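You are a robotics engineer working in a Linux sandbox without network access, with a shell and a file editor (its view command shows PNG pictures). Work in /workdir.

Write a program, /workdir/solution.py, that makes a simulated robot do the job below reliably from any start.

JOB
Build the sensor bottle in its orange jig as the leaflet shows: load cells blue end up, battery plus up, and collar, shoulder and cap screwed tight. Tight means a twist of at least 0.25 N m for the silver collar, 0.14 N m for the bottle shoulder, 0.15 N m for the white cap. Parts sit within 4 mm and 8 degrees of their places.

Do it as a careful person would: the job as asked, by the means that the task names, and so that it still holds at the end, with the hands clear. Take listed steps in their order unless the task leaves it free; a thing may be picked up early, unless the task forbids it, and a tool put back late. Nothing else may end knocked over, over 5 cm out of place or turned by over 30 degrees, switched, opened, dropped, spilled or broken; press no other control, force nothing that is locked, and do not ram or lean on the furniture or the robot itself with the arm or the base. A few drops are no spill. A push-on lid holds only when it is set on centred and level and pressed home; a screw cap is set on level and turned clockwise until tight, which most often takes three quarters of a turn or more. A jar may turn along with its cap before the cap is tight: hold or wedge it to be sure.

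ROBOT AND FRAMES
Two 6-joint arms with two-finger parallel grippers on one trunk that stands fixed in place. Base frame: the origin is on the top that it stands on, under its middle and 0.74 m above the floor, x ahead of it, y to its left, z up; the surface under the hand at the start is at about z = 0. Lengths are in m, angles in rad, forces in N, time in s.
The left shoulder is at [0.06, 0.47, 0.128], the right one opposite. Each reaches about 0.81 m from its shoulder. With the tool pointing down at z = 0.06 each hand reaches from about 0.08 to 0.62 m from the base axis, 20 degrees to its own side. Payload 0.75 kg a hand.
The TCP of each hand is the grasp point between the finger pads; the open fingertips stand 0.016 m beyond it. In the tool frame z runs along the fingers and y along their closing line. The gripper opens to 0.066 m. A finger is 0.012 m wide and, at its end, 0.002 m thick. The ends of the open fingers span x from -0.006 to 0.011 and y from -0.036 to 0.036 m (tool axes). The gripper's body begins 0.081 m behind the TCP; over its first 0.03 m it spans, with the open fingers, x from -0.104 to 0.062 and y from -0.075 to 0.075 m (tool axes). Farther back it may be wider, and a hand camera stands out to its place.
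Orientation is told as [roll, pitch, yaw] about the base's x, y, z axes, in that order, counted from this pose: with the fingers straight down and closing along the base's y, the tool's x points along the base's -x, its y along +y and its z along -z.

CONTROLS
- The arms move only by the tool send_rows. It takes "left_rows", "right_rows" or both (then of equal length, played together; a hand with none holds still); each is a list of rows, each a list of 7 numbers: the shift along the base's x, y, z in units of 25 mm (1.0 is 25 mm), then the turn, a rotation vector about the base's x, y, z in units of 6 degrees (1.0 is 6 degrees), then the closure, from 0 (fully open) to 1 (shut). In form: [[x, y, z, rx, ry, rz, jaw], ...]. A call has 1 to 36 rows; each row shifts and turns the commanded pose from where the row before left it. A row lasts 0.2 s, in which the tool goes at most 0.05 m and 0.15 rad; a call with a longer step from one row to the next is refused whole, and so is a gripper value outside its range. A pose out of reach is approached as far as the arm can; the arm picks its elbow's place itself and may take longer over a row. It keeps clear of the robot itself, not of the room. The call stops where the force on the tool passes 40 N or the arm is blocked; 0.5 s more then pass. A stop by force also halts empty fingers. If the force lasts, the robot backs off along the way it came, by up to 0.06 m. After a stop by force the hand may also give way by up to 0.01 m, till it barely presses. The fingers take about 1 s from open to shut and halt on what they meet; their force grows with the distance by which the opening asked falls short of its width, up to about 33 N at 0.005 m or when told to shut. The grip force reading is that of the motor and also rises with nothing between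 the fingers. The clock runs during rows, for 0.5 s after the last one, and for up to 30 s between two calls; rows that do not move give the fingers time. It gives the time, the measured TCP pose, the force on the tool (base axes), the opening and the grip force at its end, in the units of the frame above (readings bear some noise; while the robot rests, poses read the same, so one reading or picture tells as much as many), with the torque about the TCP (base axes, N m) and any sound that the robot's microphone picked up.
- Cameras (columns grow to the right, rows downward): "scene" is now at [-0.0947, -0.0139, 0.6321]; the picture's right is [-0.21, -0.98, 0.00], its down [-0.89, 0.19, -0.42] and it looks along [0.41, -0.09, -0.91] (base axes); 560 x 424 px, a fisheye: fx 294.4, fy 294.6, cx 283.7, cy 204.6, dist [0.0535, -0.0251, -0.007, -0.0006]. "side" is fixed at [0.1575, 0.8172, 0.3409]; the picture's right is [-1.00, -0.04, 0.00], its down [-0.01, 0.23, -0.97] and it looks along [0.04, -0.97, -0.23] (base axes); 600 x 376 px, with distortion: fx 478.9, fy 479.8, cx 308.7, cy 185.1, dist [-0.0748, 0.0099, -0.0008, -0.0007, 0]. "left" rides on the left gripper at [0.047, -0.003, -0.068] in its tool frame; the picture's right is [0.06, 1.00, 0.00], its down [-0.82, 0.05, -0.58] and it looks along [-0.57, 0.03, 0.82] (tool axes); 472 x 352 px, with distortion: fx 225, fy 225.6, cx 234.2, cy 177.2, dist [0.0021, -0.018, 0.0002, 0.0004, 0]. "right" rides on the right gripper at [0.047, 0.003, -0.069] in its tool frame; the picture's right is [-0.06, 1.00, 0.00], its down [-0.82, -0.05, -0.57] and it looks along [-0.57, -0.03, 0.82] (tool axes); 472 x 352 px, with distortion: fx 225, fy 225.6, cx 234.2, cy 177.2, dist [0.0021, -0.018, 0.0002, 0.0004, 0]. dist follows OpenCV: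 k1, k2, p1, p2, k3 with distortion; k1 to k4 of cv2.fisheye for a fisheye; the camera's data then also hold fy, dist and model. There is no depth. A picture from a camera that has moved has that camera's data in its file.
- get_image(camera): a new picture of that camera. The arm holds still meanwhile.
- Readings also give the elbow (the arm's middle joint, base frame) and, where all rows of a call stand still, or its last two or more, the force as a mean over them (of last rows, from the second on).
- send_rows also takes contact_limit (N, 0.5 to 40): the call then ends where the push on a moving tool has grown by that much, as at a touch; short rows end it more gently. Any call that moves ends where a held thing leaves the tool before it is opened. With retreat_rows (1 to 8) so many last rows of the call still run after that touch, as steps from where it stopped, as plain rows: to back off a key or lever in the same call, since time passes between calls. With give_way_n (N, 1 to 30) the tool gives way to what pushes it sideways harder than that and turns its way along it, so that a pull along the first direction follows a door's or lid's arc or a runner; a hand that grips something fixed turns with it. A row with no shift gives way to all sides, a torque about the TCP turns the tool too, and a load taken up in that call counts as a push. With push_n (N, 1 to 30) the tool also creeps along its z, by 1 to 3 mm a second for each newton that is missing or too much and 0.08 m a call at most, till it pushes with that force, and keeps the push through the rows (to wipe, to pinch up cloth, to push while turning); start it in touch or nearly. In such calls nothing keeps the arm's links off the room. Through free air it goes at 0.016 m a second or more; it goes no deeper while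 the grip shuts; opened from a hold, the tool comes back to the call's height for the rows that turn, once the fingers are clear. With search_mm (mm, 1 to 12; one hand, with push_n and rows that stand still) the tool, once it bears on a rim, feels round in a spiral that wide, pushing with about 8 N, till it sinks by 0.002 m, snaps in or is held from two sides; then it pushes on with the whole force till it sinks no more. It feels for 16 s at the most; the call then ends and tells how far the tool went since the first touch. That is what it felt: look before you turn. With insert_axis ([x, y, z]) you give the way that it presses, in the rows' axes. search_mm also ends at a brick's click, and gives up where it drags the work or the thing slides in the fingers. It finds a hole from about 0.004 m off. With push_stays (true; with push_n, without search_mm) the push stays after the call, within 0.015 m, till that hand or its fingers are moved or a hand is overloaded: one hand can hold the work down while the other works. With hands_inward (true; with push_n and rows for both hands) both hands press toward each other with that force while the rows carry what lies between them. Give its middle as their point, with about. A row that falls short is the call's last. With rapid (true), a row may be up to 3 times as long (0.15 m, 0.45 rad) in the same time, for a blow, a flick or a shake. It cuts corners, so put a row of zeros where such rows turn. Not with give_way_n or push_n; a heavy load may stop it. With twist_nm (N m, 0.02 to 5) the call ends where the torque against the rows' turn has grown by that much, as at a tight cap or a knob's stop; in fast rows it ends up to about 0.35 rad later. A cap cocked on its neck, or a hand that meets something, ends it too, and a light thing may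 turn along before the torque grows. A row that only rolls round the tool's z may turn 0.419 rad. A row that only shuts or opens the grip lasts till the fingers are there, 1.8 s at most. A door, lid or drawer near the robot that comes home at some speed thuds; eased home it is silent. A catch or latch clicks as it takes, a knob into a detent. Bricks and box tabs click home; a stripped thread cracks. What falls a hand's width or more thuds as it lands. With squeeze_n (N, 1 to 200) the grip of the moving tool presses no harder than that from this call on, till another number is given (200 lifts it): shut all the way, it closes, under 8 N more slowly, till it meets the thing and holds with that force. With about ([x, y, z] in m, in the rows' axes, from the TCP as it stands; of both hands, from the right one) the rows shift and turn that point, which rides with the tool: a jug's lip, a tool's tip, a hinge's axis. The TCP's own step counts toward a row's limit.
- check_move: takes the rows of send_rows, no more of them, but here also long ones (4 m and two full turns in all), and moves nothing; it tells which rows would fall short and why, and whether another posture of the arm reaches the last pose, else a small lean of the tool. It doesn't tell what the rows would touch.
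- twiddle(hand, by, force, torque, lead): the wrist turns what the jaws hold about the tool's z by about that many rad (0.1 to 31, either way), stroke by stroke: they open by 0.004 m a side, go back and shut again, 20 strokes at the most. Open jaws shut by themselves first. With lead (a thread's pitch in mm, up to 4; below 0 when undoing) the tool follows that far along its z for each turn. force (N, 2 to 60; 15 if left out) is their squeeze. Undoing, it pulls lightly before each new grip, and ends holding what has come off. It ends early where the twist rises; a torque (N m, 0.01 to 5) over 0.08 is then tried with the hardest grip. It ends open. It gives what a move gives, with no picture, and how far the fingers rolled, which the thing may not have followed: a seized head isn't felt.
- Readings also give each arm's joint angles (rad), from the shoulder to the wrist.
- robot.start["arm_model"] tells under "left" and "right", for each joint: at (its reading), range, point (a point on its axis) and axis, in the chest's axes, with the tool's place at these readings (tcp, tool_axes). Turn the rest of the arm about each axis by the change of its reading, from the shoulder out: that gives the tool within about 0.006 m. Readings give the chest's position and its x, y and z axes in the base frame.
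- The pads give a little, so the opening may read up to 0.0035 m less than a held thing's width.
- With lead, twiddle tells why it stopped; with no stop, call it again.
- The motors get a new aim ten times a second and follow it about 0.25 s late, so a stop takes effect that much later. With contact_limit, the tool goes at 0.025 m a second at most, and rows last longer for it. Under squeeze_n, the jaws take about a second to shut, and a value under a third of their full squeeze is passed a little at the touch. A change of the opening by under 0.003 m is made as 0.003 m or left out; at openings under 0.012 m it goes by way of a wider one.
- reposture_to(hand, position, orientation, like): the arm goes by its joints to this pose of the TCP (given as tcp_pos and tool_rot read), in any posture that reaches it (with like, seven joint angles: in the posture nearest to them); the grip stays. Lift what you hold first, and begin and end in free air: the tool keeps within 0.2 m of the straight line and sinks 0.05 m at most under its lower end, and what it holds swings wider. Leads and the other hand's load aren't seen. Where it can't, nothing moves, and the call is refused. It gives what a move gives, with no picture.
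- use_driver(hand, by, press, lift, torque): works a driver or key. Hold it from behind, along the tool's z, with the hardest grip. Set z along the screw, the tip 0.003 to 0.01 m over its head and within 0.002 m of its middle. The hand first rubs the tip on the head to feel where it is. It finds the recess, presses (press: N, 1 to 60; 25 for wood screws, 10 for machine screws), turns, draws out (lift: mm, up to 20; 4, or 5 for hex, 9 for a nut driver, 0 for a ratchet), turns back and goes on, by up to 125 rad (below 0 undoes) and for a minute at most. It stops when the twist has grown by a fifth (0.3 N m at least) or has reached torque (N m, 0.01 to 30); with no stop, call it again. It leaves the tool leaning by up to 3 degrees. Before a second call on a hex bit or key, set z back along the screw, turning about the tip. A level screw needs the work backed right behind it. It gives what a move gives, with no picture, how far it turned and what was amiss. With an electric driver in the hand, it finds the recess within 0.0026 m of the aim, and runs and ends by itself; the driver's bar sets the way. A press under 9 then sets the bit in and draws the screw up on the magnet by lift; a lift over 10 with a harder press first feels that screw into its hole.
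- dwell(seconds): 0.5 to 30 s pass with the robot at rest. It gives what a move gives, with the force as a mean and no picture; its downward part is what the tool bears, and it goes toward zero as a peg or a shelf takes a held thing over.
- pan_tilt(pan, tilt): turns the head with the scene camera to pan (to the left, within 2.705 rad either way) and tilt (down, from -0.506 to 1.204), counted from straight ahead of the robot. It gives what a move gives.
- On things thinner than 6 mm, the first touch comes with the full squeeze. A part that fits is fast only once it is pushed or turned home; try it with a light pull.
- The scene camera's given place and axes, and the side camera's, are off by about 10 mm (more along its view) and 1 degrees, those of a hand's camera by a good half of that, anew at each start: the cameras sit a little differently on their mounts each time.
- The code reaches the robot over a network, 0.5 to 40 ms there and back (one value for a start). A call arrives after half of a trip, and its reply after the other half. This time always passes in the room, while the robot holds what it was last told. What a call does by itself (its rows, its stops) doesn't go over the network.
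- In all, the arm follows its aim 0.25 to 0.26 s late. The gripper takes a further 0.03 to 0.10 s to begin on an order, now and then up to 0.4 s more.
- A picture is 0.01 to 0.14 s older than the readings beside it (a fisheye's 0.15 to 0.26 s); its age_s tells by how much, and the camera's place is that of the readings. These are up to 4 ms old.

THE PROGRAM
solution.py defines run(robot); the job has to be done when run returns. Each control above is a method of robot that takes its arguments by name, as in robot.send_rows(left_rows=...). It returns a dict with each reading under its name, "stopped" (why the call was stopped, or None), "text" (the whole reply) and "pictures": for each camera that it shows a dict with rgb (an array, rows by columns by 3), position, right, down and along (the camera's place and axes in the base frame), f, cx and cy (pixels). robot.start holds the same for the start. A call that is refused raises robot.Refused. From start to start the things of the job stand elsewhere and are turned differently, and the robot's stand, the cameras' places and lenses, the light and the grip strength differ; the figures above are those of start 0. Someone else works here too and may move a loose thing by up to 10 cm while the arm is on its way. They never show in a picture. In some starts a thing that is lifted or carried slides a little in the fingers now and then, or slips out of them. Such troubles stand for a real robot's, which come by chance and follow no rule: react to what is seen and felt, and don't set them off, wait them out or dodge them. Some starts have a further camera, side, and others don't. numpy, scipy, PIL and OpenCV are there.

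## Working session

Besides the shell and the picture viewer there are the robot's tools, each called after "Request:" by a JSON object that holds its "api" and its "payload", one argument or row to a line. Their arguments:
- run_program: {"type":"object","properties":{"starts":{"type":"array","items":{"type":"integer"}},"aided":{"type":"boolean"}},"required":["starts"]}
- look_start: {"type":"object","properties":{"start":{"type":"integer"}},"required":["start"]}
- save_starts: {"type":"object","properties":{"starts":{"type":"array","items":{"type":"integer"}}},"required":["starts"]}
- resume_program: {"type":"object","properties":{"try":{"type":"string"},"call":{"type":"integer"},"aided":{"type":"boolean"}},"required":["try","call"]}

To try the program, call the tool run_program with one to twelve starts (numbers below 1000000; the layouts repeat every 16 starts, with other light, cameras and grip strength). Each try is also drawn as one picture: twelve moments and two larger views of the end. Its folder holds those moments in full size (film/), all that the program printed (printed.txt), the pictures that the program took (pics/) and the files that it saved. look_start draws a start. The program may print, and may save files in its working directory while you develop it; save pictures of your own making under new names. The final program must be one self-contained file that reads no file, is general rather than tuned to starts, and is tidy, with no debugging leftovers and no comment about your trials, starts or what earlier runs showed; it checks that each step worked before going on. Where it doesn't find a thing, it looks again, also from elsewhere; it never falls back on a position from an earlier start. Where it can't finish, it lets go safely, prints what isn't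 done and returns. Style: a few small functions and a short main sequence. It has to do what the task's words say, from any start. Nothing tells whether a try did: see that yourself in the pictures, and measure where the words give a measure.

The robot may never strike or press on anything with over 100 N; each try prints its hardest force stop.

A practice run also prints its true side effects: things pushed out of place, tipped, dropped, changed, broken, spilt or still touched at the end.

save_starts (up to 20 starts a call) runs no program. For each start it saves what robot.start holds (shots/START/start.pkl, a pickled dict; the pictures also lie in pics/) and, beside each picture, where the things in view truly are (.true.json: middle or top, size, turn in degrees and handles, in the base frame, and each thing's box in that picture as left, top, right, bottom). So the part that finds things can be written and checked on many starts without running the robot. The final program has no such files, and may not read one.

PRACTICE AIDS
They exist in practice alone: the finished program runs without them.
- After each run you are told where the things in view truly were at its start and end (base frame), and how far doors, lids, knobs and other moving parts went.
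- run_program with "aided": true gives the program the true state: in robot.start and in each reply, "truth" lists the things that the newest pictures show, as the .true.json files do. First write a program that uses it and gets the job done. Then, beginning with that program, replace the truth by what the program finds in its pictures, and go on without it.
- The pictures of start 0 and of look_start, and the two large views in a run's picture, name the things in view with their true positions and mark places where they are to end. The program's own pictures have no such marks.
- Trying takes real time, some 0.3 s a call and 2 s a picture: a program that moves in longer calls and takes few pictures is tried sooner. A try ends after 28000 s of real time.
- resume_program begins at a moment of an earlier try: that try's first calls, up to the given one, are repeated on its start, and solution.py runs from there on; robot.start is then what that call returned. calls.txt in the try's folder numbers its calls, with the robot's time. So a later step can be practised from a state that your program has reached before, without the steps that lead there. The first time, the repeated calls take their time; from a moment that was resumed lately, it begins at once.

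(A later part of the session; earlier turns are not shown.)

```bash
cd /workdir; ls; ls dev; wc -l dev/*.py; cat dev/build.sh; cat dev/a_base.py
```

```text
__pycache__
dev
pics
runs
shots
solution.py
start0
a_base.py
b_vis.py
build.sh
c_shapes.py
crop.py
d_calib.py
e_arm.py
f_plan.py
fit_finger.py
fit_finger2.py
fit_jig.py
fit_parts.py
fit_rest.py
fit_round.py
g_job.py
kin_an.py
lib0.py
mont.py
off.py
old
t0.py
t1.py
t2.py
t_servo.py
tools.py
z_debug.py
  141 dev/a_base.py
  249 dev/b_vis.py
   98 dev/c_shapes.py
   19 dev/crop.py
   92 dev/d_calib.py
   98 dev/e_arm.py
  103 dev/f_plan.py
   28 dev/fit_finger.py
   36 dev/fit_finger2.py
   32 dev/fit_jig.py
   47 dev/fit_parts.py
   37 dev/fit_rest.py
   30 dev/fit_round.py
  198 dev/g_job.py
   41 dev/kin_an.py
   36 dev/lib0.py
   15 dev/mont.py
    9 dev/off.py
   38 dev/t0.py
   35 dev/t1.py
   20 dev/t2.py
   30 dev/t_servo.py
   76 dev/tools.py
   95 dev/z_debug.py
 1603 total
#!/bin/bash
# build.sh [extra files]
cd /workdir/dev; cat a_*.py b_*.py c_*.py d_*.py e_*.py f_*.py g_*.py $(ls h_*.py i_*.py j_*.py 2>/dev/null) "$@" > /workdir/solution.py
python -m py_compile /workdir/solution.py
"""Builds the sensor bottle in its jig with two arms.

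Every part has a small 3D model.  The models are fitted to the edges in the hand cameras'
pictures, which tells where a part and its place truly are; the arms are then corrected
until the two line up.  Lengths are in metres, poses are 4 x 4 matrices.
"""
from functools import cache

import cv2
import numpy as np
from scipy.spatial import cKDTree
from scipy.spatial.transform import Rotation

MM = 0.001
DEG = np.pi / 180
X, Y, Z = np.eye(3)
TOOL_DOWN = np.diag([-1.0, 1.0, -1.0])


# ---------------------------------------------------------------- poses

def pose(shift=(0, 0, 0), turn=(0, 0, 0)):
    """A pose from a shift and a rotation vector or matrix."""
    T = np.eye(4)
    T[:3, :3] = turn if np.ndim(turn) == 2 else cv2.Rodrigues(np.array(turn, float))[0]
    T[:3, 3] = shift
    return T


def inv(T):
    return pose(-T[:3, :3].T @ T[:3, 3], T[:3, :3].T)


def apply(T, points):
    return np.asarray(points) @ T[:3, :3].T + T[:3, 3]


def rotvec(R):
    return Rotation.from_matrix(R[:3, :3]).as_rotvec()


def gap(A, B):
    """The shift and the turn that take pose A to pose B."""
    return np.r_[B[:3, 3] - A[:3, 3], rotvec(B[:3, :3] @ A[:3, :3].T)]


def moved(T, step):
    """Pose T after a shift and a turn about its own origin."""
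    return pose(T[:3, 3] + step[:3], pose(turn=step[3:])[:3, :3] @ T[:3, :3])


def norm(v):
    return np.linalg.norm(v, axis=-1)


def unit(v):
    return v / (norm(v)[..., None] + 1e-12)


def raised(T, height):
    return pose(Z * height) @ T


def angle_about(axis, a, b):
    """The turn about the axis that takes direction a toward direction b."""
    return np.arctan2(axis @ np.cross(a, b), a @ b - (a @ axis) * (b @ axis))


def tool_pose(reading, side):
    R = Rotation.from_euler("xyz", reading[side + "_tool_rot"]).as_matrix()
    return pose(reading[side + "_tcp_pos"], R @ TOOL_DOWN)


class Chain:
    """The kinematics of one arm."""

    def __init__(self, start, side):
        model = start["arm_model"][side]
        used = [i for i, axis in enumerate(model["axis"]) if any(axis)]
        chest = np.array(start["chest position"])
        self.zero = np.array(model["at"])[used]
        self.range = np.array(model["range"])[used]
        self.points = np.array(model["point"])[used] + chest
        self.axes = unit(np.array(model["axis"])[used])
        R = Rotation.from_matrix(np.array(model["tool_axes"]).T).as_matrix()
        self.tool = pose(model["tcp"] + chest, R)
        self.shoulder = self.points[1]

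    def links(self, q):
        """How the links have moved from where the model tells them."""
        T, result = np.eye(4), []
        for axis, point, angle in zip(self.axes, self.points, q - self.zero):
            link = pose(turn=axis * angle)
            link[:3, 3] = point - link[:3, :3] @ point
            T = T @ link
            result.append(T)
        return np.array(result)

    def forward(self, q):
        return self.links(q)[-1] @ self.tool

    def joint_axes(self, q):
        """A point on each joint's axis, and its direction."""
        links = self.links(q)
        return (np.einsum("nij,nj->ni", links[:, :3, :3], self.points) + links[:, :3, 3],
                np.einsum("nij,nj->ni", links[:, :3, :3], self.axes))

    def jacobian(self, q, point):
        """How each joint shifts this point of the tool, and turns the tool."""
        points, axes = self.joint_axes(q)
        return np.c_[np.cross(axes, point - points), axes].T

    def inverse(self, goal, forward=None, rounds=3):
        """The joint angles at which forward() gives this pose of the tool, or None."""
        aim = goal
        for _ in range(rounds - 1):
            q = self.ideal_inverse(aim)
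            if q is None:
                return None
            aim = goal @ inv((forward or self.forward)(q)) @ aim
        return self.ideal_inverse(aim)

    def ideal_inverse(self, goal):
        def turned(*joints):
            return np.linalg.multi_dot([np.eye(3)] + [pose(turn=axes[i] * turns[i])[:3, :3] for i in joints])

        axes, turns, z = self.axes, np.zeros(6), self.tool[:3, 2]
        shoulder, elbow, wrist = self.points[[1, 2, 4]]
        whole = goal @ inv(self.tool)
        upper, fore, reach = elbow - shoulder, wrist - elbow, apply(whole, wrist) - shoulder
        bend = (reach @ reach - upper @ upper - fore @ fore) / (2 * norm(upper) * norm(fore))
        if abs(bend) >= 1:
            return None
        turns[0] = angle_about(axes[0], wrist - shoulder, reach)
        turns[2] = np.arccos(bend) - angle_about(axes[2], upper, fore)
        turns[1] = angle_about(axes[1], upper + turned(2) @ fore, reach @ turned(0))
        rest = turned(0, 1, 2).T @ whole[:3, :3]
        turns[3] = angle_about(axes[3], z, rest @ z)
        turns[4] = angle_about(axes[4], z, rest @ z @ turned(3))
        turns[5] = angle_about(axes[5], axes[4], rest @ axes[4] @ turned(3, 4))
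        return (self.zero + turns + np.pi) % (2 * np.pi) - np.pi
```

```bash
cd /workdir; cat dev/b_vis.py dev/c_shapes.py
```

```text
# ---------------------------------------------------------------- fitting models to pictures

COLOURS = {
    "table": (130, 130, 130), "orange": (180, 88, 35), "green": (40, 125, 50),
    "hole": (12, 25, 12), "black": (32, 32, 32), "blue": (50, 85, 165),
    "white": (195, 192, 185), "brass": (150, 105, 25), "purple": (68, 32, 95),
    "yellow": (190, 150, 30), "teal": (40, 135, 135), "metal": (135, 135, 135),
    "finger": (32, 32, 32),
}
STUFF = {name: i for i, name in enumerate(COLOURS)}


def tint(rgb):
    """Brightness (as a logarithm) and two hue values that hardly change with the light."""
    rgb = np.asarray(rgb, np.float32)
    r, g, b = rgb[..., 0], rgb[..., 1], rgb[..., 2]
    total = r + g + b + 60
    return np.stack([0.25 * np.log(total), (r - g) / total, (r + g - 2 * b) / total / 1.7], -1)


TINTS = tint(list(COLOURS.values()))


class Mesh:
    """Triangles with a material each, and the edges between them."""

    def __init__(self, faces):
        tris = [(f[0], f[i], f[i + 1], STUFF[m]) for f, m in faces for i in range(1, len(f) - 1)]
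        corners = np.array([t[:3] for t in tris], float) * MM
        normals = np.cross(corners[:, 1] - corners[:, 0], corners[:, 2] - corners[:, 0])
        keep = norm(normals) > 1e-12
        self.corners, self.normals = corners[keep], unit(normals[keep] * 1e6)
        self.stuff = np.array([t[3] for t in tris])[keep]
        sides = {}
        for i, tri in enumerate(np.round(self.corners, 6).tolist()):
            for a, b in ((0, 1), (1, 2), (2, 0)):
                sides.setdefault(tuple(sorted((tuple(tri[a]), tuple(tri[b])))), []).append(i)
        self.edges = np.array(list(sides))
        self.beside = np.array([(f[0], f[-1]) for f in sides.values()])
        a, b = self.beside.T
        self.sharp = ((a == b) | (self.stuff[a] != self.stuff[b])
                      | (np.sum(self.normals[a] * self.normals[b], 1) < 0.8))

    def cloud(self, spacing):
        """Points all over the surface, about so many millimetres apart."""
        a, b, c = self.corners.transpose(1, 0, 2)
        share = np.cumsum(norm(np.cross(b - a, c - a))) / (spacing * MM) ** 2 / 2
        chosen = np.searchsorted(share, np.arange(0.5, share[-1]))
        weights = np.random.default_rng(0).dirichlet([0.7] * 3, len(chosen))
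        return np.einsum("ij,ijk->ik", weights, self.corners[chosen])


class Body:
    """A mesh at a pose in the camera's frame.  With a covariance, the pose is to be fitted."""

    def __init__(self, mesh, T, cov=None):
        self.mesh, self.T, self.prior, self.cov = mesh, T, T, cov
        self.match, self.count = 0.0, 0


class View:
    """One picture and its lens."""

    def __init__(self, picture):
        self.rgb = picture["rgb"].astype(np.float32)
        self.focal = np.array([picture["f"], picture["fy"]])
        self.centre = np.array([picture["cx"], picture["cy"]])
        self.dist = np.array(picture["dist"], float)
        self.fisheye = picture["model"] == "fisheye"
        axes = np.array([picture["right"], picture["down"], picture["along"]]).T
        self.T = pose(picture["position"], Rotation.from_matrix(axes).as_matrix())
        pixels = self.rgb[::4, ::4].reshape(-1, 3)
        grey = pixels[(np.ptp(pixels, axis=1) < 0.25 * pixels.max(1)) & (pixels.max(1) > 75)]
        if len(grey) > 200:
            self.rgb *= (135 / np.median(grey, axis=0)).astype(np.float32)
        self.tint = tint(self.rgb)

    def project(self, points):
        """Pixels of points given in the camera's frame."""
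        xy = points[..., :2] / np.maximum(points[..., 2:], 1e-3)
        r2 = np.sum(xy ** 2, -1, keepdims=True)
        if self.fisheye:
            r = np.sqrt(r2) + 1e-9
            t = np.arctan(r)
            xy = xy * t * (1 + sum(k * t ** (2 * i + 2) for i, k in enumerate(self.dist))) / r
        else:
            k1, k2, p1, p2, k3 = self.dist
            r2 = np.minimum(r2, 2.5)
            p = np.array([p2, p1])
            xy = xy * (1 + k1 * r2 + k2 * r2 ** 2 + k3 * r2 ** 3 + 2 * (xy @ p)[..., None]) + r2 * p
        return xy * self.focal + self.centre

    def ray(self, pixels):
        """Directions (z = 1) of pixels in the camera's frame."""
        pixels = np.asarray(pixels, float)
        xy = (pixels - self.centre) / self.focal
        for _ in range(25):
            rays = np.concatenate([xy, np.ones_like(xy[..., :1])], -1)
            xy = xy + (pixels - self.project(rays)) / self.focal
        return rays

    def inside(self, pixels, margin=3):
        size = np.array(self.rgb.shape[1::-1])
        return np.all((pixels > margin) & (pixels < size - 1 - margin), -1)


def first_hits(rays, corners):
    """For each ray (z = 1), the index of the nearest triangle that it meets (or -1), and its depth."""
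    a, b, c = corners.transpose(1, 0, 2)
    sides = np.stack([np.cross(b, c), np.cross(c, a), np.cross(a, b)])
    sides /= np.sum(a * sides[0], 1)[:, None] + 1e-30
    flat = corners[..., :2] / np.maximum(corners[..., 2:], 1e-4)
    low, high = flat.min(1), flat.max(1)
    hits, depths = np.full(len(rays), -1), np.full(len(rays), np.inf)
    for batch in np.array_split(np.argsort(rays[:, 0]), len(rays) // 100 + 1):
        near = np.flatnonzero(np.all((high >= rays[batch, :2].min(0, initial=9))
                                     & (low <= rays[batch, :2].max(0, initial=-9)), 1))
        if len(near):
            weights = sides[:, near] @ rays[batch].T
            nearness = np.where(weights.min(0) >= 0, weights.sum(0), 0)
            hits[batch] = np.where(nearness.max(0) > 0, near[nearness.argmax(0)], -1)
            depths[batch] = 1 / (nearness.max(0) + 1e-9)
    return hits, depths


def outline(view, bodies, spacing=2.5):
    """For each body: points and directions of its visible edges, and the materials beside them."""
    corners = [apply(b.T, b.mesh.corners) for b in bodies]
    front = [np.sum(c[:, 0] * (b.mesh.normals @ b.T[:3, :3].T), 1) < 0 for b, c in zip(bodies, corners)]
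    shown = np.flatnonzero(np.concatenate(front))
    scene = np.concatenate(corners)[shown]
    stuff = np.concatenate([b.mesh.stuff for b in bodies])
    result = []
    for body, facing in zip(bodies, front):
        if body.cov is None:
            result.append(None)
            continue
        f = facing[body.mesh.beside]
        chosen = (f[:, 0] != f[:, 1]) | (body.mesh.sharp & f.any(1))
        ends = body.mesh.edges[chosen]
        pixels = view.project(apply(body.T, ends))
        total = np.r_[0, np.cumsum(np.minimum(norm(pixels[:, 1] - pixels[:, 0]), 400))]
        marks = np.arange(spacing / 2, total[-1], spacing)
        edge = np.searchsorted(total, marks) - 1
        along = ends[edge, 1] - ends[edge, 0]
        points = ends[edge, 0] + along * ((marks - total[edge]) / np.diff(total)[edge])[:, None]
        seen = apply(body.T, points)
        rays = seen / np.maximum(seen[:, 2:], 1e-3)
        keep = (seen[:, 2] > 0.02) & (norm(rays[:, :2]) < 1.6) & view.inside(view.project(seen))
        points, along, rays = points[keep], unit(along[keep]), rays[keep]
        across = unit(np.cross(rays, along @ body.T[:3, :3].T) * [1, 1, 0]) * 2e-4
        hits, depths = first_hits(np.r_[rays - across, rays + across], scene)
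        visible = depths.reshape(2, -1).max(0) > seen[keep, 2] - 0.3 * MM
        sides = np.where(hits < 0, STUFF["table"], stuff[shown[hits]]).reshape(2, -1).T
        result.append((points[visible], along[visible], sides[visible]))
    return result


def edge_normals(view, T, points, along):
    seen = apply(T, points)
    pixels = view.project(seen)
    tangent = unit(view.project(seen + 1e-4 * along @ T[:3, :3].T) - pixels)
    return seen, pixels, np.c_[-tangent[:, 1], tangent[:, 0]]


def edge_evidence(view, pixels, normals, sides, reach):
    """Along each normal: offsets, the picture's contrast there, and how it suits the materials."""
    offsets = np.arange(-reach - 0.5, reach + 0.6, 0.5)
    line = pixels[:, None] + offsets[:, None] * normals[:, None]
    tangent = np.c_[normals[:, 1], -normals[:, 0]][:, None]
    grids = [(line + k * tangent).astype(np.float32) for k in (-1, 0, 1)]
    rgb = sum(cv2.remap(view.rgb, g, None, cv2.INTER_CUBIC, borderMode=cv2.BORDER_REPLICATE)
              for g in grids) / 3
    contrast = norm(rgb[:, 2:] - rgb[:, :-2])
    tints = tint(np.maximum(rgb, 0))
    wide = np.pad(tints, ((0, 0), (1, 1), (0, 0)), "edge")
    change = wide[:, 4:] - wide[:, :-4]
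    expected = TINTS[sides[:, 1]] - TINTS[sides[:, 0]]
    size = norm(expected)[:, None]
    known = np.sum(change * expected[:, None], 2) / (size + 1e-6)
    suits = np.clip(known / (0.3 * size + 0.01), 0, 1) * np.clip(known / (norm(change) + 1e-6), 0, 1)
    shading = np.abs(change[..., 0])
    blind = 0.5 * np.clip(shading / 0.06, 0, 1) * (shading / (norm(change) + 1e-6)) ** 4
    return offsets[1:-1], contrast, np.where(size > 0.07, suits, blind)


def pose_slopes(view, T, seen, pixels, normals):
    """How far each edge moves along its normal for a shift and turn of the body."""
    shift = np.stack([np.sum((view.project(seen + 1e-5 * e) - pixels) * normals, 1) / 1e-5
                      for e in np.eye(3)], 1)
    return np.c_[shift, np.cross(seen - T[:3, 3], shift)]


def slide_into_place(view, body, edges, reach):
    """Coarse fit: the shift across the picture at which the edges suit best."""
    points, along, sides = (e[::1 + len(e) // 400] for e in edges)
    seen, pixels, normals = edge_normals(view, body.T, points, along)
    offsets, _, suits = edge_evidence(view, pixels, normals, sides, int(reach * 1.5))
    suits = cv2.blur(cv2.dilate(suits.astype(np.float32), np.ones((1, 3))), (5, 1))
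    grid = np.mgrid[-reach:reach + 1, -reach:reach + 1].reshape(2, -1).T
    index = np.clip(np.round((grid @ normals.T - offsets[0]) * 2).astype(int), 0, len(offsets) - 1)
    score = suits[np.arange(len(points)), index].mean(1) * (1 - 0.15 * (norm(grid) / reach) ** 2)
    slopes = pose_slopes(view, body.T, seen, pixels, normals)
    lhs = slopes.T @ slopes / len(points) * 4 + np.linalg.inv(body.cov)
    step = np.linalg.solve(lhs, slopes.T @ (normals @ grid[score.argmax()]) / len(points) * 4)
    body.T = moved(body.T, step)


def nearest_edges(view, pixels, normals, sides, reach):
    """The offset of the best edge near each point, and how far it is to be trusted."""
    offsets, contrast, suits = edge_evidence(view, pixels, normals, sides, int(reach + 1))
    mid = contrast[:, 1:-1]
    peak = (mid >= contrast[:, :-2]) & (mid > contrast[:, 2:])
    worth = peak * suits[:, 1:-1] * np.clip(mid / 14, 0, 1)
    best = (worth * np.exp(-0.5 * (offsets[1:-1] / (0.7 * reach)) ** 2)).argmax(1)
    rows = np.arange(len(best))
    a, b, c = (contrast[rows, best + k] for k in range(3))
    fine = np.clip(0.25 * (a - c) / (a - 2 * b + c - 1e-6), -0.25, 0.25)
    return offsets[best + 1] + fine, worth[rows, best]


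def refine(view, body, edges, reach):
    """One round of the fine fit.  Returns the information that the picture holds on the pose."""
    points, along, sides = edges
    seen, pixels, normals = edge_normals(view, body.T, points, along)
    found, worth = nearest_edges(view, pixels, normals, sides, reach)
    slopes = pose_slopes(view, body.T, seen, pixels, normals)
    stiff, back, step = np.linalg.inv(body.cov), gap(body.T, body.prior), np.zeros(6)
    for width in (1.5 * reach, reach, 0.7 * reach, 0.7 * reach):
        weight = worth * np.clip(1 - ((found - slopes @ step) / width) ** 2, 0, 1) ** 2
        info = slopes.T * weight @ slopes
        step = np.linalg.solve(info + stiff, slopes.T @ (weight * found) + stiff @ back)
    body.T = moved(body.T, step)
    clear = norm(TINTS[sides[:, 1]] - TINTS[sides[:, 0]]) > 0.07
    clear = clear if clear.sum() > 0.25 * len(clear) else ~clear
    good = (np.abs(found - slopes @ step) < 1.0) & (worth > 0.15)
    body.match, body.count, body.info = good[clear].mean(), int(good.sum()), info


def fit(view, bodies, reach=12):
    """Fits the poses of all bodies that have a covariance; the others only hide things."""
    for stage in ((0,), (5, 4, 3), (2.5, 2, 1.5), (1.5, 1.5))[0 if reach else 1:]:
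        for body, edges in zip(bodies, outline(view, bodies)):
            if edges is None or len(edges[0]) < 12:
                continue
            for width in stage:
                refine(view, body, edges, width) if width else slide_into_place(view, body, edges, reach)


# ---------------------------------------------------------------- shapes (in millimetres)

def lathe(profile, stuff, at=(0, 0), steps=48):
    """Faces of a turned shape.  The profile's (radius, height) points run up its outside."""
    angles = np.linspace(0, 2 * np.pi, steps + 1)
    rings = [np.c_[at[0] + r * np.cos(angles), at[1] + r * np.sin(angles), np.full(steps + 1, z)]
             for r, z in profile]
    stuff = [stuff] * len(profile) if isinstance(stuff, str) else stuff
    return [([a[i], a[i + 1], b[i + 1], b[i]], m)
            for a, b, m in zip(rings, rings[1:], stuff) for i in range(steps)]


def loft(lower, upper, stuff):
    """Faces of the solid between two convex outlines, both anticlockwise from above."""
    n = len(lower)
    walls = [[lower[i], lower[(i + 1) % n], upper[(i + 1) % n], upper[i]] for i in range(n)]
    return [(face, stuff) for face in walls + [lower[::-1], upper]]


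def rectangle(x, y, z, length, width):
    return [(x + a * length / 2, y + b * width / 2, z) for a, b in ((-1, -1), (1, -1), (1, 1), (-1, 1))]


def block(x, y, length, width, bottom, top, stuff):
    return loft(rectangle(x, y, bottom, length, width), rectangle(x, y, top, length, width), stuff)


def placed(faces, T):
    return [(apply(T, face), stuff) for face, stuff in faces]


def finger_faces(width):
    """The two fingertips at this opening, in the tool's frame."""
    def section(z, x0, x1, y0, y1):
        return rectangle((x0 + x1) / 2, (width + y0 + y1) / 2, z, x1 - x0, y1 - y0)
    return mirrored(loft(section(-26, -17.4, 16.5, 4.3, 20.3), section(16, -1.6, 8.4, -0.1, 1.4), "finger"))


def knuckle_faces(width):
    return mirrored(block(0, width / 2 + 20, 66, 34, -55, -24, "finger"))


def mirrored(faces):
    return faces + [([(x, -y, z) for x, y, z in face[::-1]], stuff) for face, stuff in faces]


def pad_faces():
    """A curved black shell on a white spine, whose foot is the tab that goes into the slot."""
    def arc(radius, angle, z):
        return radius * np.cos(angle) - PAD_RADIUS, radius * np.sin(angle), z
    angles, faces = np.linspace(-40, 40, 11) * DEG, block(0, 0, 3.8, 15.9, 0, 90.05, "white")
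    for a, b in zip(angles, angles[1:]):
        stave = loft(*([arc(26.3, a, z), arc(30.7, a, z), arc(30.7, b, z), arc(26.3, b, z)]
                       for z in (15.3, 90)), "black")
        faces += [stave[i] for i in (1, 3, 4, 5) + (0,) * bool(a == angles[0]) + (2,) * bool(b == angles[-1])]
    return faces


def frame_faces():
    """The green base with its eight slots, and the tube."""
    faces = lathe([(0, 17.5), (31, 17.5), (31, BASE_TOP), (0, BASE_TOP)], "green")
    faces += lathe([(10.5, BASE_TOP), (10.5, TUBE_TOP), (7.4, TUBE_TOP), (7.4, 100), (0, 100)],
                   ["metal", "metal", "hole", "hole"])
    slots = [(rectangle(CELL_RADIUS, 0, BASE_TOP + 0.02, 8.8, 12.8), "hole"),
             (rectangle(PAD_RADIUS, 0, BASE_TOP + 0.02, 4.3, 16.9), "hole")]
    return faces + [face for turn in QUARTERS for face in placed(slots, turn)]


def rack_faces():
    faces = block(0, 0, 116, 230, 0, 5, "white")
    for y in RACK_ROWS:
        faces += block(-30, y, 16.4, 20.2, 5, 20, "white") + block(30, y, 15, 30, 5, 20, "white")
    return faces


BASE_TOP, TUBE_TOP, CELL_RADIUS, PAD_RADIUS = 42, 126, 16.65, 25.4
RACK_ROWS = (-82.5, -27.5, 27.5, 82.5)
QUARTERS = [pose(turn=Z * k * 90 * DEG) for k in range(4)]
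SHAPES = {
    "jig": block(0, 0, 100.3, 100.3, 0, 5, "orange"),
    "frame": frame_faces(),
    "rack": rack_faces(),
    "stand": block(0, 0, 44, 44, 0, 5, "white") + lathe([(12.2, 5), (12.2, 25), (8.7, 25), (8.7, 5)], "white"),
    "weight": lathe([(0, 0), (7, 0), (7, 111), (0, 111)], "brass"),
    "cell": block(0, 0, 8, 12, 0, 54.4, "metal") + block(0, 0, 8, 12, 54.4, 64, "blue"),
    "pad": pad_faces(),
    "collar": lathe([(0, 0), (30.8, 0), (30.8, 5), (25, 5), (25, 29), (22.5, 29), (22.5, 25.2), (0, 25.2)],
                    "metal"),
    "board": lathe([(0, 0), (22.3, 0), (22.3, 1.8), (15.3, 1.8), (15.3, 13), (12.7, 13), (12.7, 2), (0, 2)],
                   "purple"),
    "battery": lathe([(0, 0), (12.1, 0), (12.1, 21), (9.7, 21), (0, 21)], ["yellow"] * 3 + ["metal"]),
    "shoulder": lathe([(0, 25), (28, 25), (28, 0), (30.8, 0), (30.8, 29.5), (17.4, 58.2), (12.9, 58.2),
                       (12.9, 79), (0, 79)], "green"),
    "ring": lathe([(14.3, 0), (21.2, 0), (21.2, 8.5), (14.3, 8.5), (14.3, 0)], "teal"),
    "cap": lathe([(0, 0), (16.8, 0), (16.8, 16.7), (0, 16.7)], "white"),
}
```

```bash
cd /workdir; cat dev/d_calib.py dev/e_arm.py dev/f_plan.py
```

```text
# ---------------------------------------------------------------- where a hand truly is

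class Calibration:
    """Learns one arm's errors from the camera poses that pictures of fixed things give.

    The errors: joint zeros (6), joint gains (6), sag under gravity (6), the arm's footing (6)
    and the camera's mount (6).
    """

    SPREAD = np.r_[[0.04] * 6, [0.008] * 6, [0.03] * 6, 0.015, 0.015, 0.003, 0.003, 0.003, 0.02,
                   [0.001] * 3, [0.008] * 3]

    def __init__(self, chain, mount):
        self.chain, self.first_mount = chain, mount
        self.errors, self.cov, self.sightings = np.zeros(30), np.diag(self.SPREAD ** 2), []

    @property
    def mount(self):
        return moved(self.first_mount, self.errors[24:])

    @property
    def footing(self):
        return moved(pose(self.chain.shoulder), self.errors[18:24]) @ pose(-self.chain.shoulder)

    def drivers(self, q):
        """What the gain and the sag of each joint are multiplied with."""
        weight = apply(self.chain.forward(q), [0, 0, -0.1])
        return q - [1.0, 0.3, 1.2, 0, 1.5, 0], self.chain.jacobian(q, weight)[2] + [0, 0.4, 0.25, 0, 0, 0]

    def tool(self, q):
        """The tool's true pose at these joint readings."""
        zeros, gains, sags = self.errors[:18].reshape(3, 6)
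        swing, load = self.drivers(q)
        return self.footing @ self.chain.forward(q + zeros + gains * swing + sags * load)

    def joints(self, goal, rounds=3):
        """The joint readings at which the tool truly has this pose, or None."""
        back, zeros = inv(self.footing), self.errors[:6]
        q = self.chain.inverse(back @ goal, lambda q: back @ self.tool(q - zeros), rounds)
        return None if q is None else q - zeros

    def camera(self, q):
        """The camera's pose, and how it depends on the errors."""
        tool = self.tool(q)
        camera = tool @ self.mount
        swing, load = self.drivers(q)
        J = self.chain.jacobian(q + self.errors[:6], camera[:3, 3])
        return camera, np.c_[J, J * swing, J * load, lever_arm(camera[:3, 3] - self.chain.shoulder),
                             both(tool[:3, :3])]

    def doubt(self, q):
        """The camera's pose and its covariance."""
        camera, H = self.camera(q)
        return camera, H @ self.cov @ H.T + wobble(camera)

    def learn(self, q, camera, cov):
        self.sightings.append((q, camera, np.linalg.inv(cov + wobble(camera))))
        for _ in range(3):
            lhs, rhs = np.diag(self.SPREAD ** -2), -self.errors / self.SPREAD ** 2
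            for q, camera, weight in self.sightings:
                expected, H = self.camera(q)
                miss = gap(expected, camera)
                weight = weight / max(1.0, miss @ weight @ miss / 40) if len(self.sightings) > 4 else weight
                lhs, rhs = lhs + H.T @ weight @ H, rhs + H.T @ weight @ miss
            self.cov = np.linalg.inv(lhs)
            self.errors = self.errors + self.cov @ rhs


def both(R):
    """Turns a shift and a rotation vector together."""
    return np.kron(np.eye(2), R)


def lever_arm(offset):
    """Carries a shift and turn over to a point at this offset."""
    A = np.eye(6)
    A[:3, 3:] = np.cross(np.eye(3), offset).T
    return A


def spread(shift, turn, axes=np.eye(3)):
    """A pose's covariance from its likely errors in mm and degrees along the given axes."""
    sigma = np.r_[np.ones(3) * shift * MM, np.ones(3) * turn * DEG]
    return both(axes) @ np.diag(sigma ** 2) @ both(axes).T


def wobble(camera):
    """What no calibration explains: play in the joints and noise in the readings."""
    A = lever_arm(-0.1 * camera[:3, 2])
    return A @ spread(0.35, 0.12) @ A.T


# ---------------------------------------------------------------- moving an arm

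class Setback(Exception):
    """A step did not work out."""


class Arm:
    """One arm.  Each joint trails its command by a dead band, which the moves make up for."""

    BAND = np.array([4.3, 9, 6.5, 5, 2, 5]) / 1000
    ROW = np.r_[[25 * MM] * 3, [6 * DEG] * 3]
    OPEN = 66

    def __init__(self, robot, side):
        self.robot, self.side, self.chain = robot, side, Chain(robot.start, side)
        self.read(robot.start)
        self.lead, self.jaw, self.held = np.zeros(6), 0.0, None
        self.told_mount = inv(tool_pose(robot.start, side)) @ View(robot.start["pictures"][side]).T
        self.calibration = Calibration(self.chain, self.told_mount)

    @property
    def tool(self):
        return self.calibration.tool(self.q)

    def read(self, reply):
        self.reply = reply
        self.q = self.chain.inverse(tool_pose(reply, self.side))
        self.width = reply[self.side + "_gripper_width"] / MM

    def send(self, aims, pressing=False, **options):
        """Commands these joint angles in turn.  Returns why the arm stopped short, if it did."""
        poses = [self.chain.forward(aim) for aim in [self.q + self.lead, *aims]]
        rows = [[*(gap(a, b) / self.ROW), self.jaw] for a, b in zip(poses, poses[1:])]
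        for i in range(0, len(rows), 36):
            self.read(self.robot.send_rows(**{self.side + "_rows": rows[i:i + 36]}, **options))
            if self.reply["stopped"]:
                self.lead = np.zeros(6)
                return self.reply["stopped"]
        self.lead = aims[-1] - self.q
        if not pressing:
            self.lead = np.clip(self.lead, -self.BAND, self.BAND)
        return None

    def follow(self, path, stride=35, **options):
        """Goes through these joint angles, by so many millimetres a row at the most."""
        aims, q, lead = [], self.q, self.lead
        for goal in path:
            lead = np.where(np.abs(goal - q) > 0.001, np.sign(goal - q) * self.BAND, lead)
            rows = int(self.sweep(q, goal) / (stride * MM) * 1.4) + 1
            shares = np.linspace(0, 1, rows + 1)[1:]
            shares = 0.6 * shares + 0.4 * (1 - np.cos(np.pi * shares)) / 2
            aims += [q + lead + (goal - q) * share for share in shares]
            q = goal
        stopped = self.send(aims, **options)
        if stopped:
            raise Setback(f"the {self.side} arm stopped: {stopped}")

    def sweep(self, a, b):
        """How far the hand travels between two postures; a turn counts as at a 0.27 m radius."""
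        poses = [self.chain.forward(q) for q in np.linspace(a, b, 5)]
        steps = [gap(p, q) for p, q in zip(poses, poses[1:])]
        return 4 * max(max(norm(step[:3]), 0.27 * norm(step[3:])) for step in steps)

    def joints(self, goal):
        q = self.calibration.joints(goal)
        if q is None:
            raise Setback(f"out of the {self.side} arm's reach")
        return q

    def go(self, goal, within=1.2, point=np.zeros(3), stride=12, tries=8):
        """Takes the tool straight to this pose, till the given point of it is within so many mm."""
        for _ in range(tries):
            start = self.tool
            step = gap(start, goal)
            if norm(apply(goal, point) - apply(start, point)) < within * MM and norm(step[3:]) < 0.8 * DEG:
                return
            legs = int(norm(step[:3]) / 0.03) + 1
            self.follow([self.joints(moved(start, step * (i + 1) / legs)) for i in range(legs)], stride)

    def grip(self, width, squeeze=200):
        """Sets the opening in millimetres."""
        self.jaw = float(np.clip(1 - width / self.OPEN, 0, 1))
        self.send([self.q + self.lead] * 3, pressing=True, squeeze_n=squeeze)

    def look(self):
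        """A picture from the hand's camera, which is placed where the calibration puts it."""
        view = View(self.robot.get_image(camera=self.side)["pictures"][self.side])
        q = self.chain.inverse(view.T @ inv(self.told_mount))
        self.q, self.lead = q, self.lead + self.q - q
        view.T, view.cov = self.calibration.doubt(q)
        return view

    def finger_bodies(self, cov=None):
        """The fingers as the hand's camera sees them."""
        T = inv(self.calibration.mount)
        return [Body(Mesh(finger_faces(self.width)), T, cov), Body(Mesh(knuckle_faces(self.width)), T)]


# ---------------------------------------------------------------- keeping clear of things

class Thing:
    """Something on the table, and its pose there."""

    def __init__(self, kind, T):
        self.kind, self.T, self.mesh = kind, T, mesh_of(kind)


@cache
def mesh_of(kind):
    return Mesh(SHAPES[kind])


@cache
def cloud_of(kind, spacing):
    return mesh_of(kind).cloud(spacing)


@cache
def hand_cloud(width):
    """Points on a hand with this opening, and the room that each of them needs."""
    body = block(-21, 0, 166, 150, -111, -81, "finger") + block(-30, 0, 160, 80, -165, -111, "finger")
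    body += block(0, 0, 80, 90, -240, -165, "finger") + block(50, 0, 24, 24, -81, -56, "finger")
    knuckles = loft(rectangle(0, width / 2 + 24, -81, 60, 36), rectangle(0, width / 2 + 12.3, -26, 34, 16), "finger")
    clouds = [Mesh(finger_faces(width)).cloud(2.5), Mesh(mirrored(knuckles)).cloud(8), Mesh(body).cloud(16)]
    return np.concatenate(clouds), np.repeat([0, 4 * MM, 8 * MM], [len(cloud) for cloud in clouds])


class Space:
    """What is in one arm's way."""

    def __init__(self, bench, arm, without=()):
        other = bench.other(arm)
        clouds = [apply(t.T, cloud_of(t.kind, SPACING.get(t.kind, 2.5)))
                  for t in bench.things + bench.fixtures if t not in (*without, arm.held)]
        if other not in without:
            clouds.append(apply(other.tool, hand_cloud(other.OPEN)[0]))
        self.arm, self.tree = arm, cKDTree(np.concatenate(clouds))

    def room(self, q, width, load=None):
        """How near the hand, the points that it carries and the forearm come to anything."""
        points, needs = hand_cloud(round(width))
        if load is not None:
            points, needs = np.r_[points, load], np.r_[needs, np.zeros(len(load))]
        forearm = np.linspace(*self.arm.chain.joint_axes(q)[0][[2, 4]], 8)
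        points, needs = apply(self.arm.calibration.tool(q), points), np.r_[needs, [0.04] * 8]
        near = np.r_[self.tree.query(points, distance_upper_bound=0.04)[0],
                     self.tree.query(forearm, distance_upper_bound=0.08)[0]]
        return min(0.03, (np.minimum(near, np.r_[points, forearm][:, 2]) - needs).min())

    def passable(self, a, b, load, ends):
        """Whether the way from posture a to b keeps clear; near the route's ends less room will do."""
        count = int(self.arm.sweep(a, b) / 0.012) + 2
        for q in np.linspace(a, b, count)[np.argsort(np.arange(count) * 0.618 % 1)]:
            tip = self.arm.chain.forward(q)[:3, 3]
            needed = min(0.022, *(0.7 * room + 0.2 * norm(tip - place) for place, room in ends))
            if self.room(q, self.arm.width, load) < needed:
                return False
        return True

    def route(self, goal):
        """Postures that lead the arm to the goal posture without touching anything."""
        arm, rng = self.arm, np.random.default_rng(0)
        load = apply(arm.held.in_hand, cloud_of(arm.held.kind, 4)) if arm.held else None
        ends = [(arm.chain.forward(q)[:3, 3], self.room(q, arm.width, load)) for q in (arm.q, goal)]
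        if self.passable(arm.q, goal, load, ends):
            return [goal]
        exits = [arm.q], [goal]
        for i in range(120):
            found, others = exits[i % 2], exits[1 - i % 2]
            noise = rng.normal(size=6) * [0.2, 0.2, 0.2, 0.2, 0.2, 0.6] * np.clip((i - 5) / 30, 0, 1.5)
            q = found[0] + noise + (0.1 + 0.1 * (i // 2 % 4)) * np.array([0, -1, 0, 0, 0.7, 0])
            q = np.clip(q, LIMITS[0], LIMITS[1])
            if not self.passable(found[0], q, load, ends):
                continue
            found.append(q)
            for other in sorted(others, key=lambda other: norm(other - q))[:3]:
                if self.passable(q, other, load, ends):
                    return [q, other][::1 - 2 * (i % 2)] + [goal]
        raise Setback(f"the {arm.side} arm finds no free way")


LIMITS = np.array([[-1.2, -1.2, 0.42, -2.4, 0.25, -2.95], [2.7, 1.1, 2.75, 2.4, 2.12, 2.95]])
SPACING = {"frame": 1.5, "cell": 1.5, "pad": 2, "rack": 4, "jig": 4, "wall": 12, "mast": 8, "foot": 10}
SHAPES.update({
    "wall": [([(0, -230, 0), (0, 230, 0), (45, 230, 62), (45, -230, 62)], "white"),
             ([(45, -700, 0), (45, 700, 0), (45, 700, 62), (45, -700, 62)], "white"),
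             ([(45, -700, 62), (45, 700, 62), (90, 700, 300), (90, -700, 300)], "white")],
    "mast": lathe([(58, 0), (58, 12), (0, 12)], "black")
    + loft(rectangle(0, 0, 0, 75, 70), rectangle(-190, 0, 600, 60, 55), "black"),
    "foot": lathe([(105, 0), (105, 22), (65, 22), (65, 170), (0, 170)], "black"),
})


def strain(arm, q):
    """How near a posture is to the limits of the joints; None beyond them."""
    if q is None or np.any(q < LIMITS[0]) or np.any(q > LIMITS[1]):
        return None
    left = np.minimum(q - LIMITS[0], LIMITS[1] - q)
    return np.sum(np.clip(1 - left / [0.3, 0.2, 0.3, 1.2, 0.15, 0.8], 0, 1) ** 2) + 0.05 * q[5] ** 2
```

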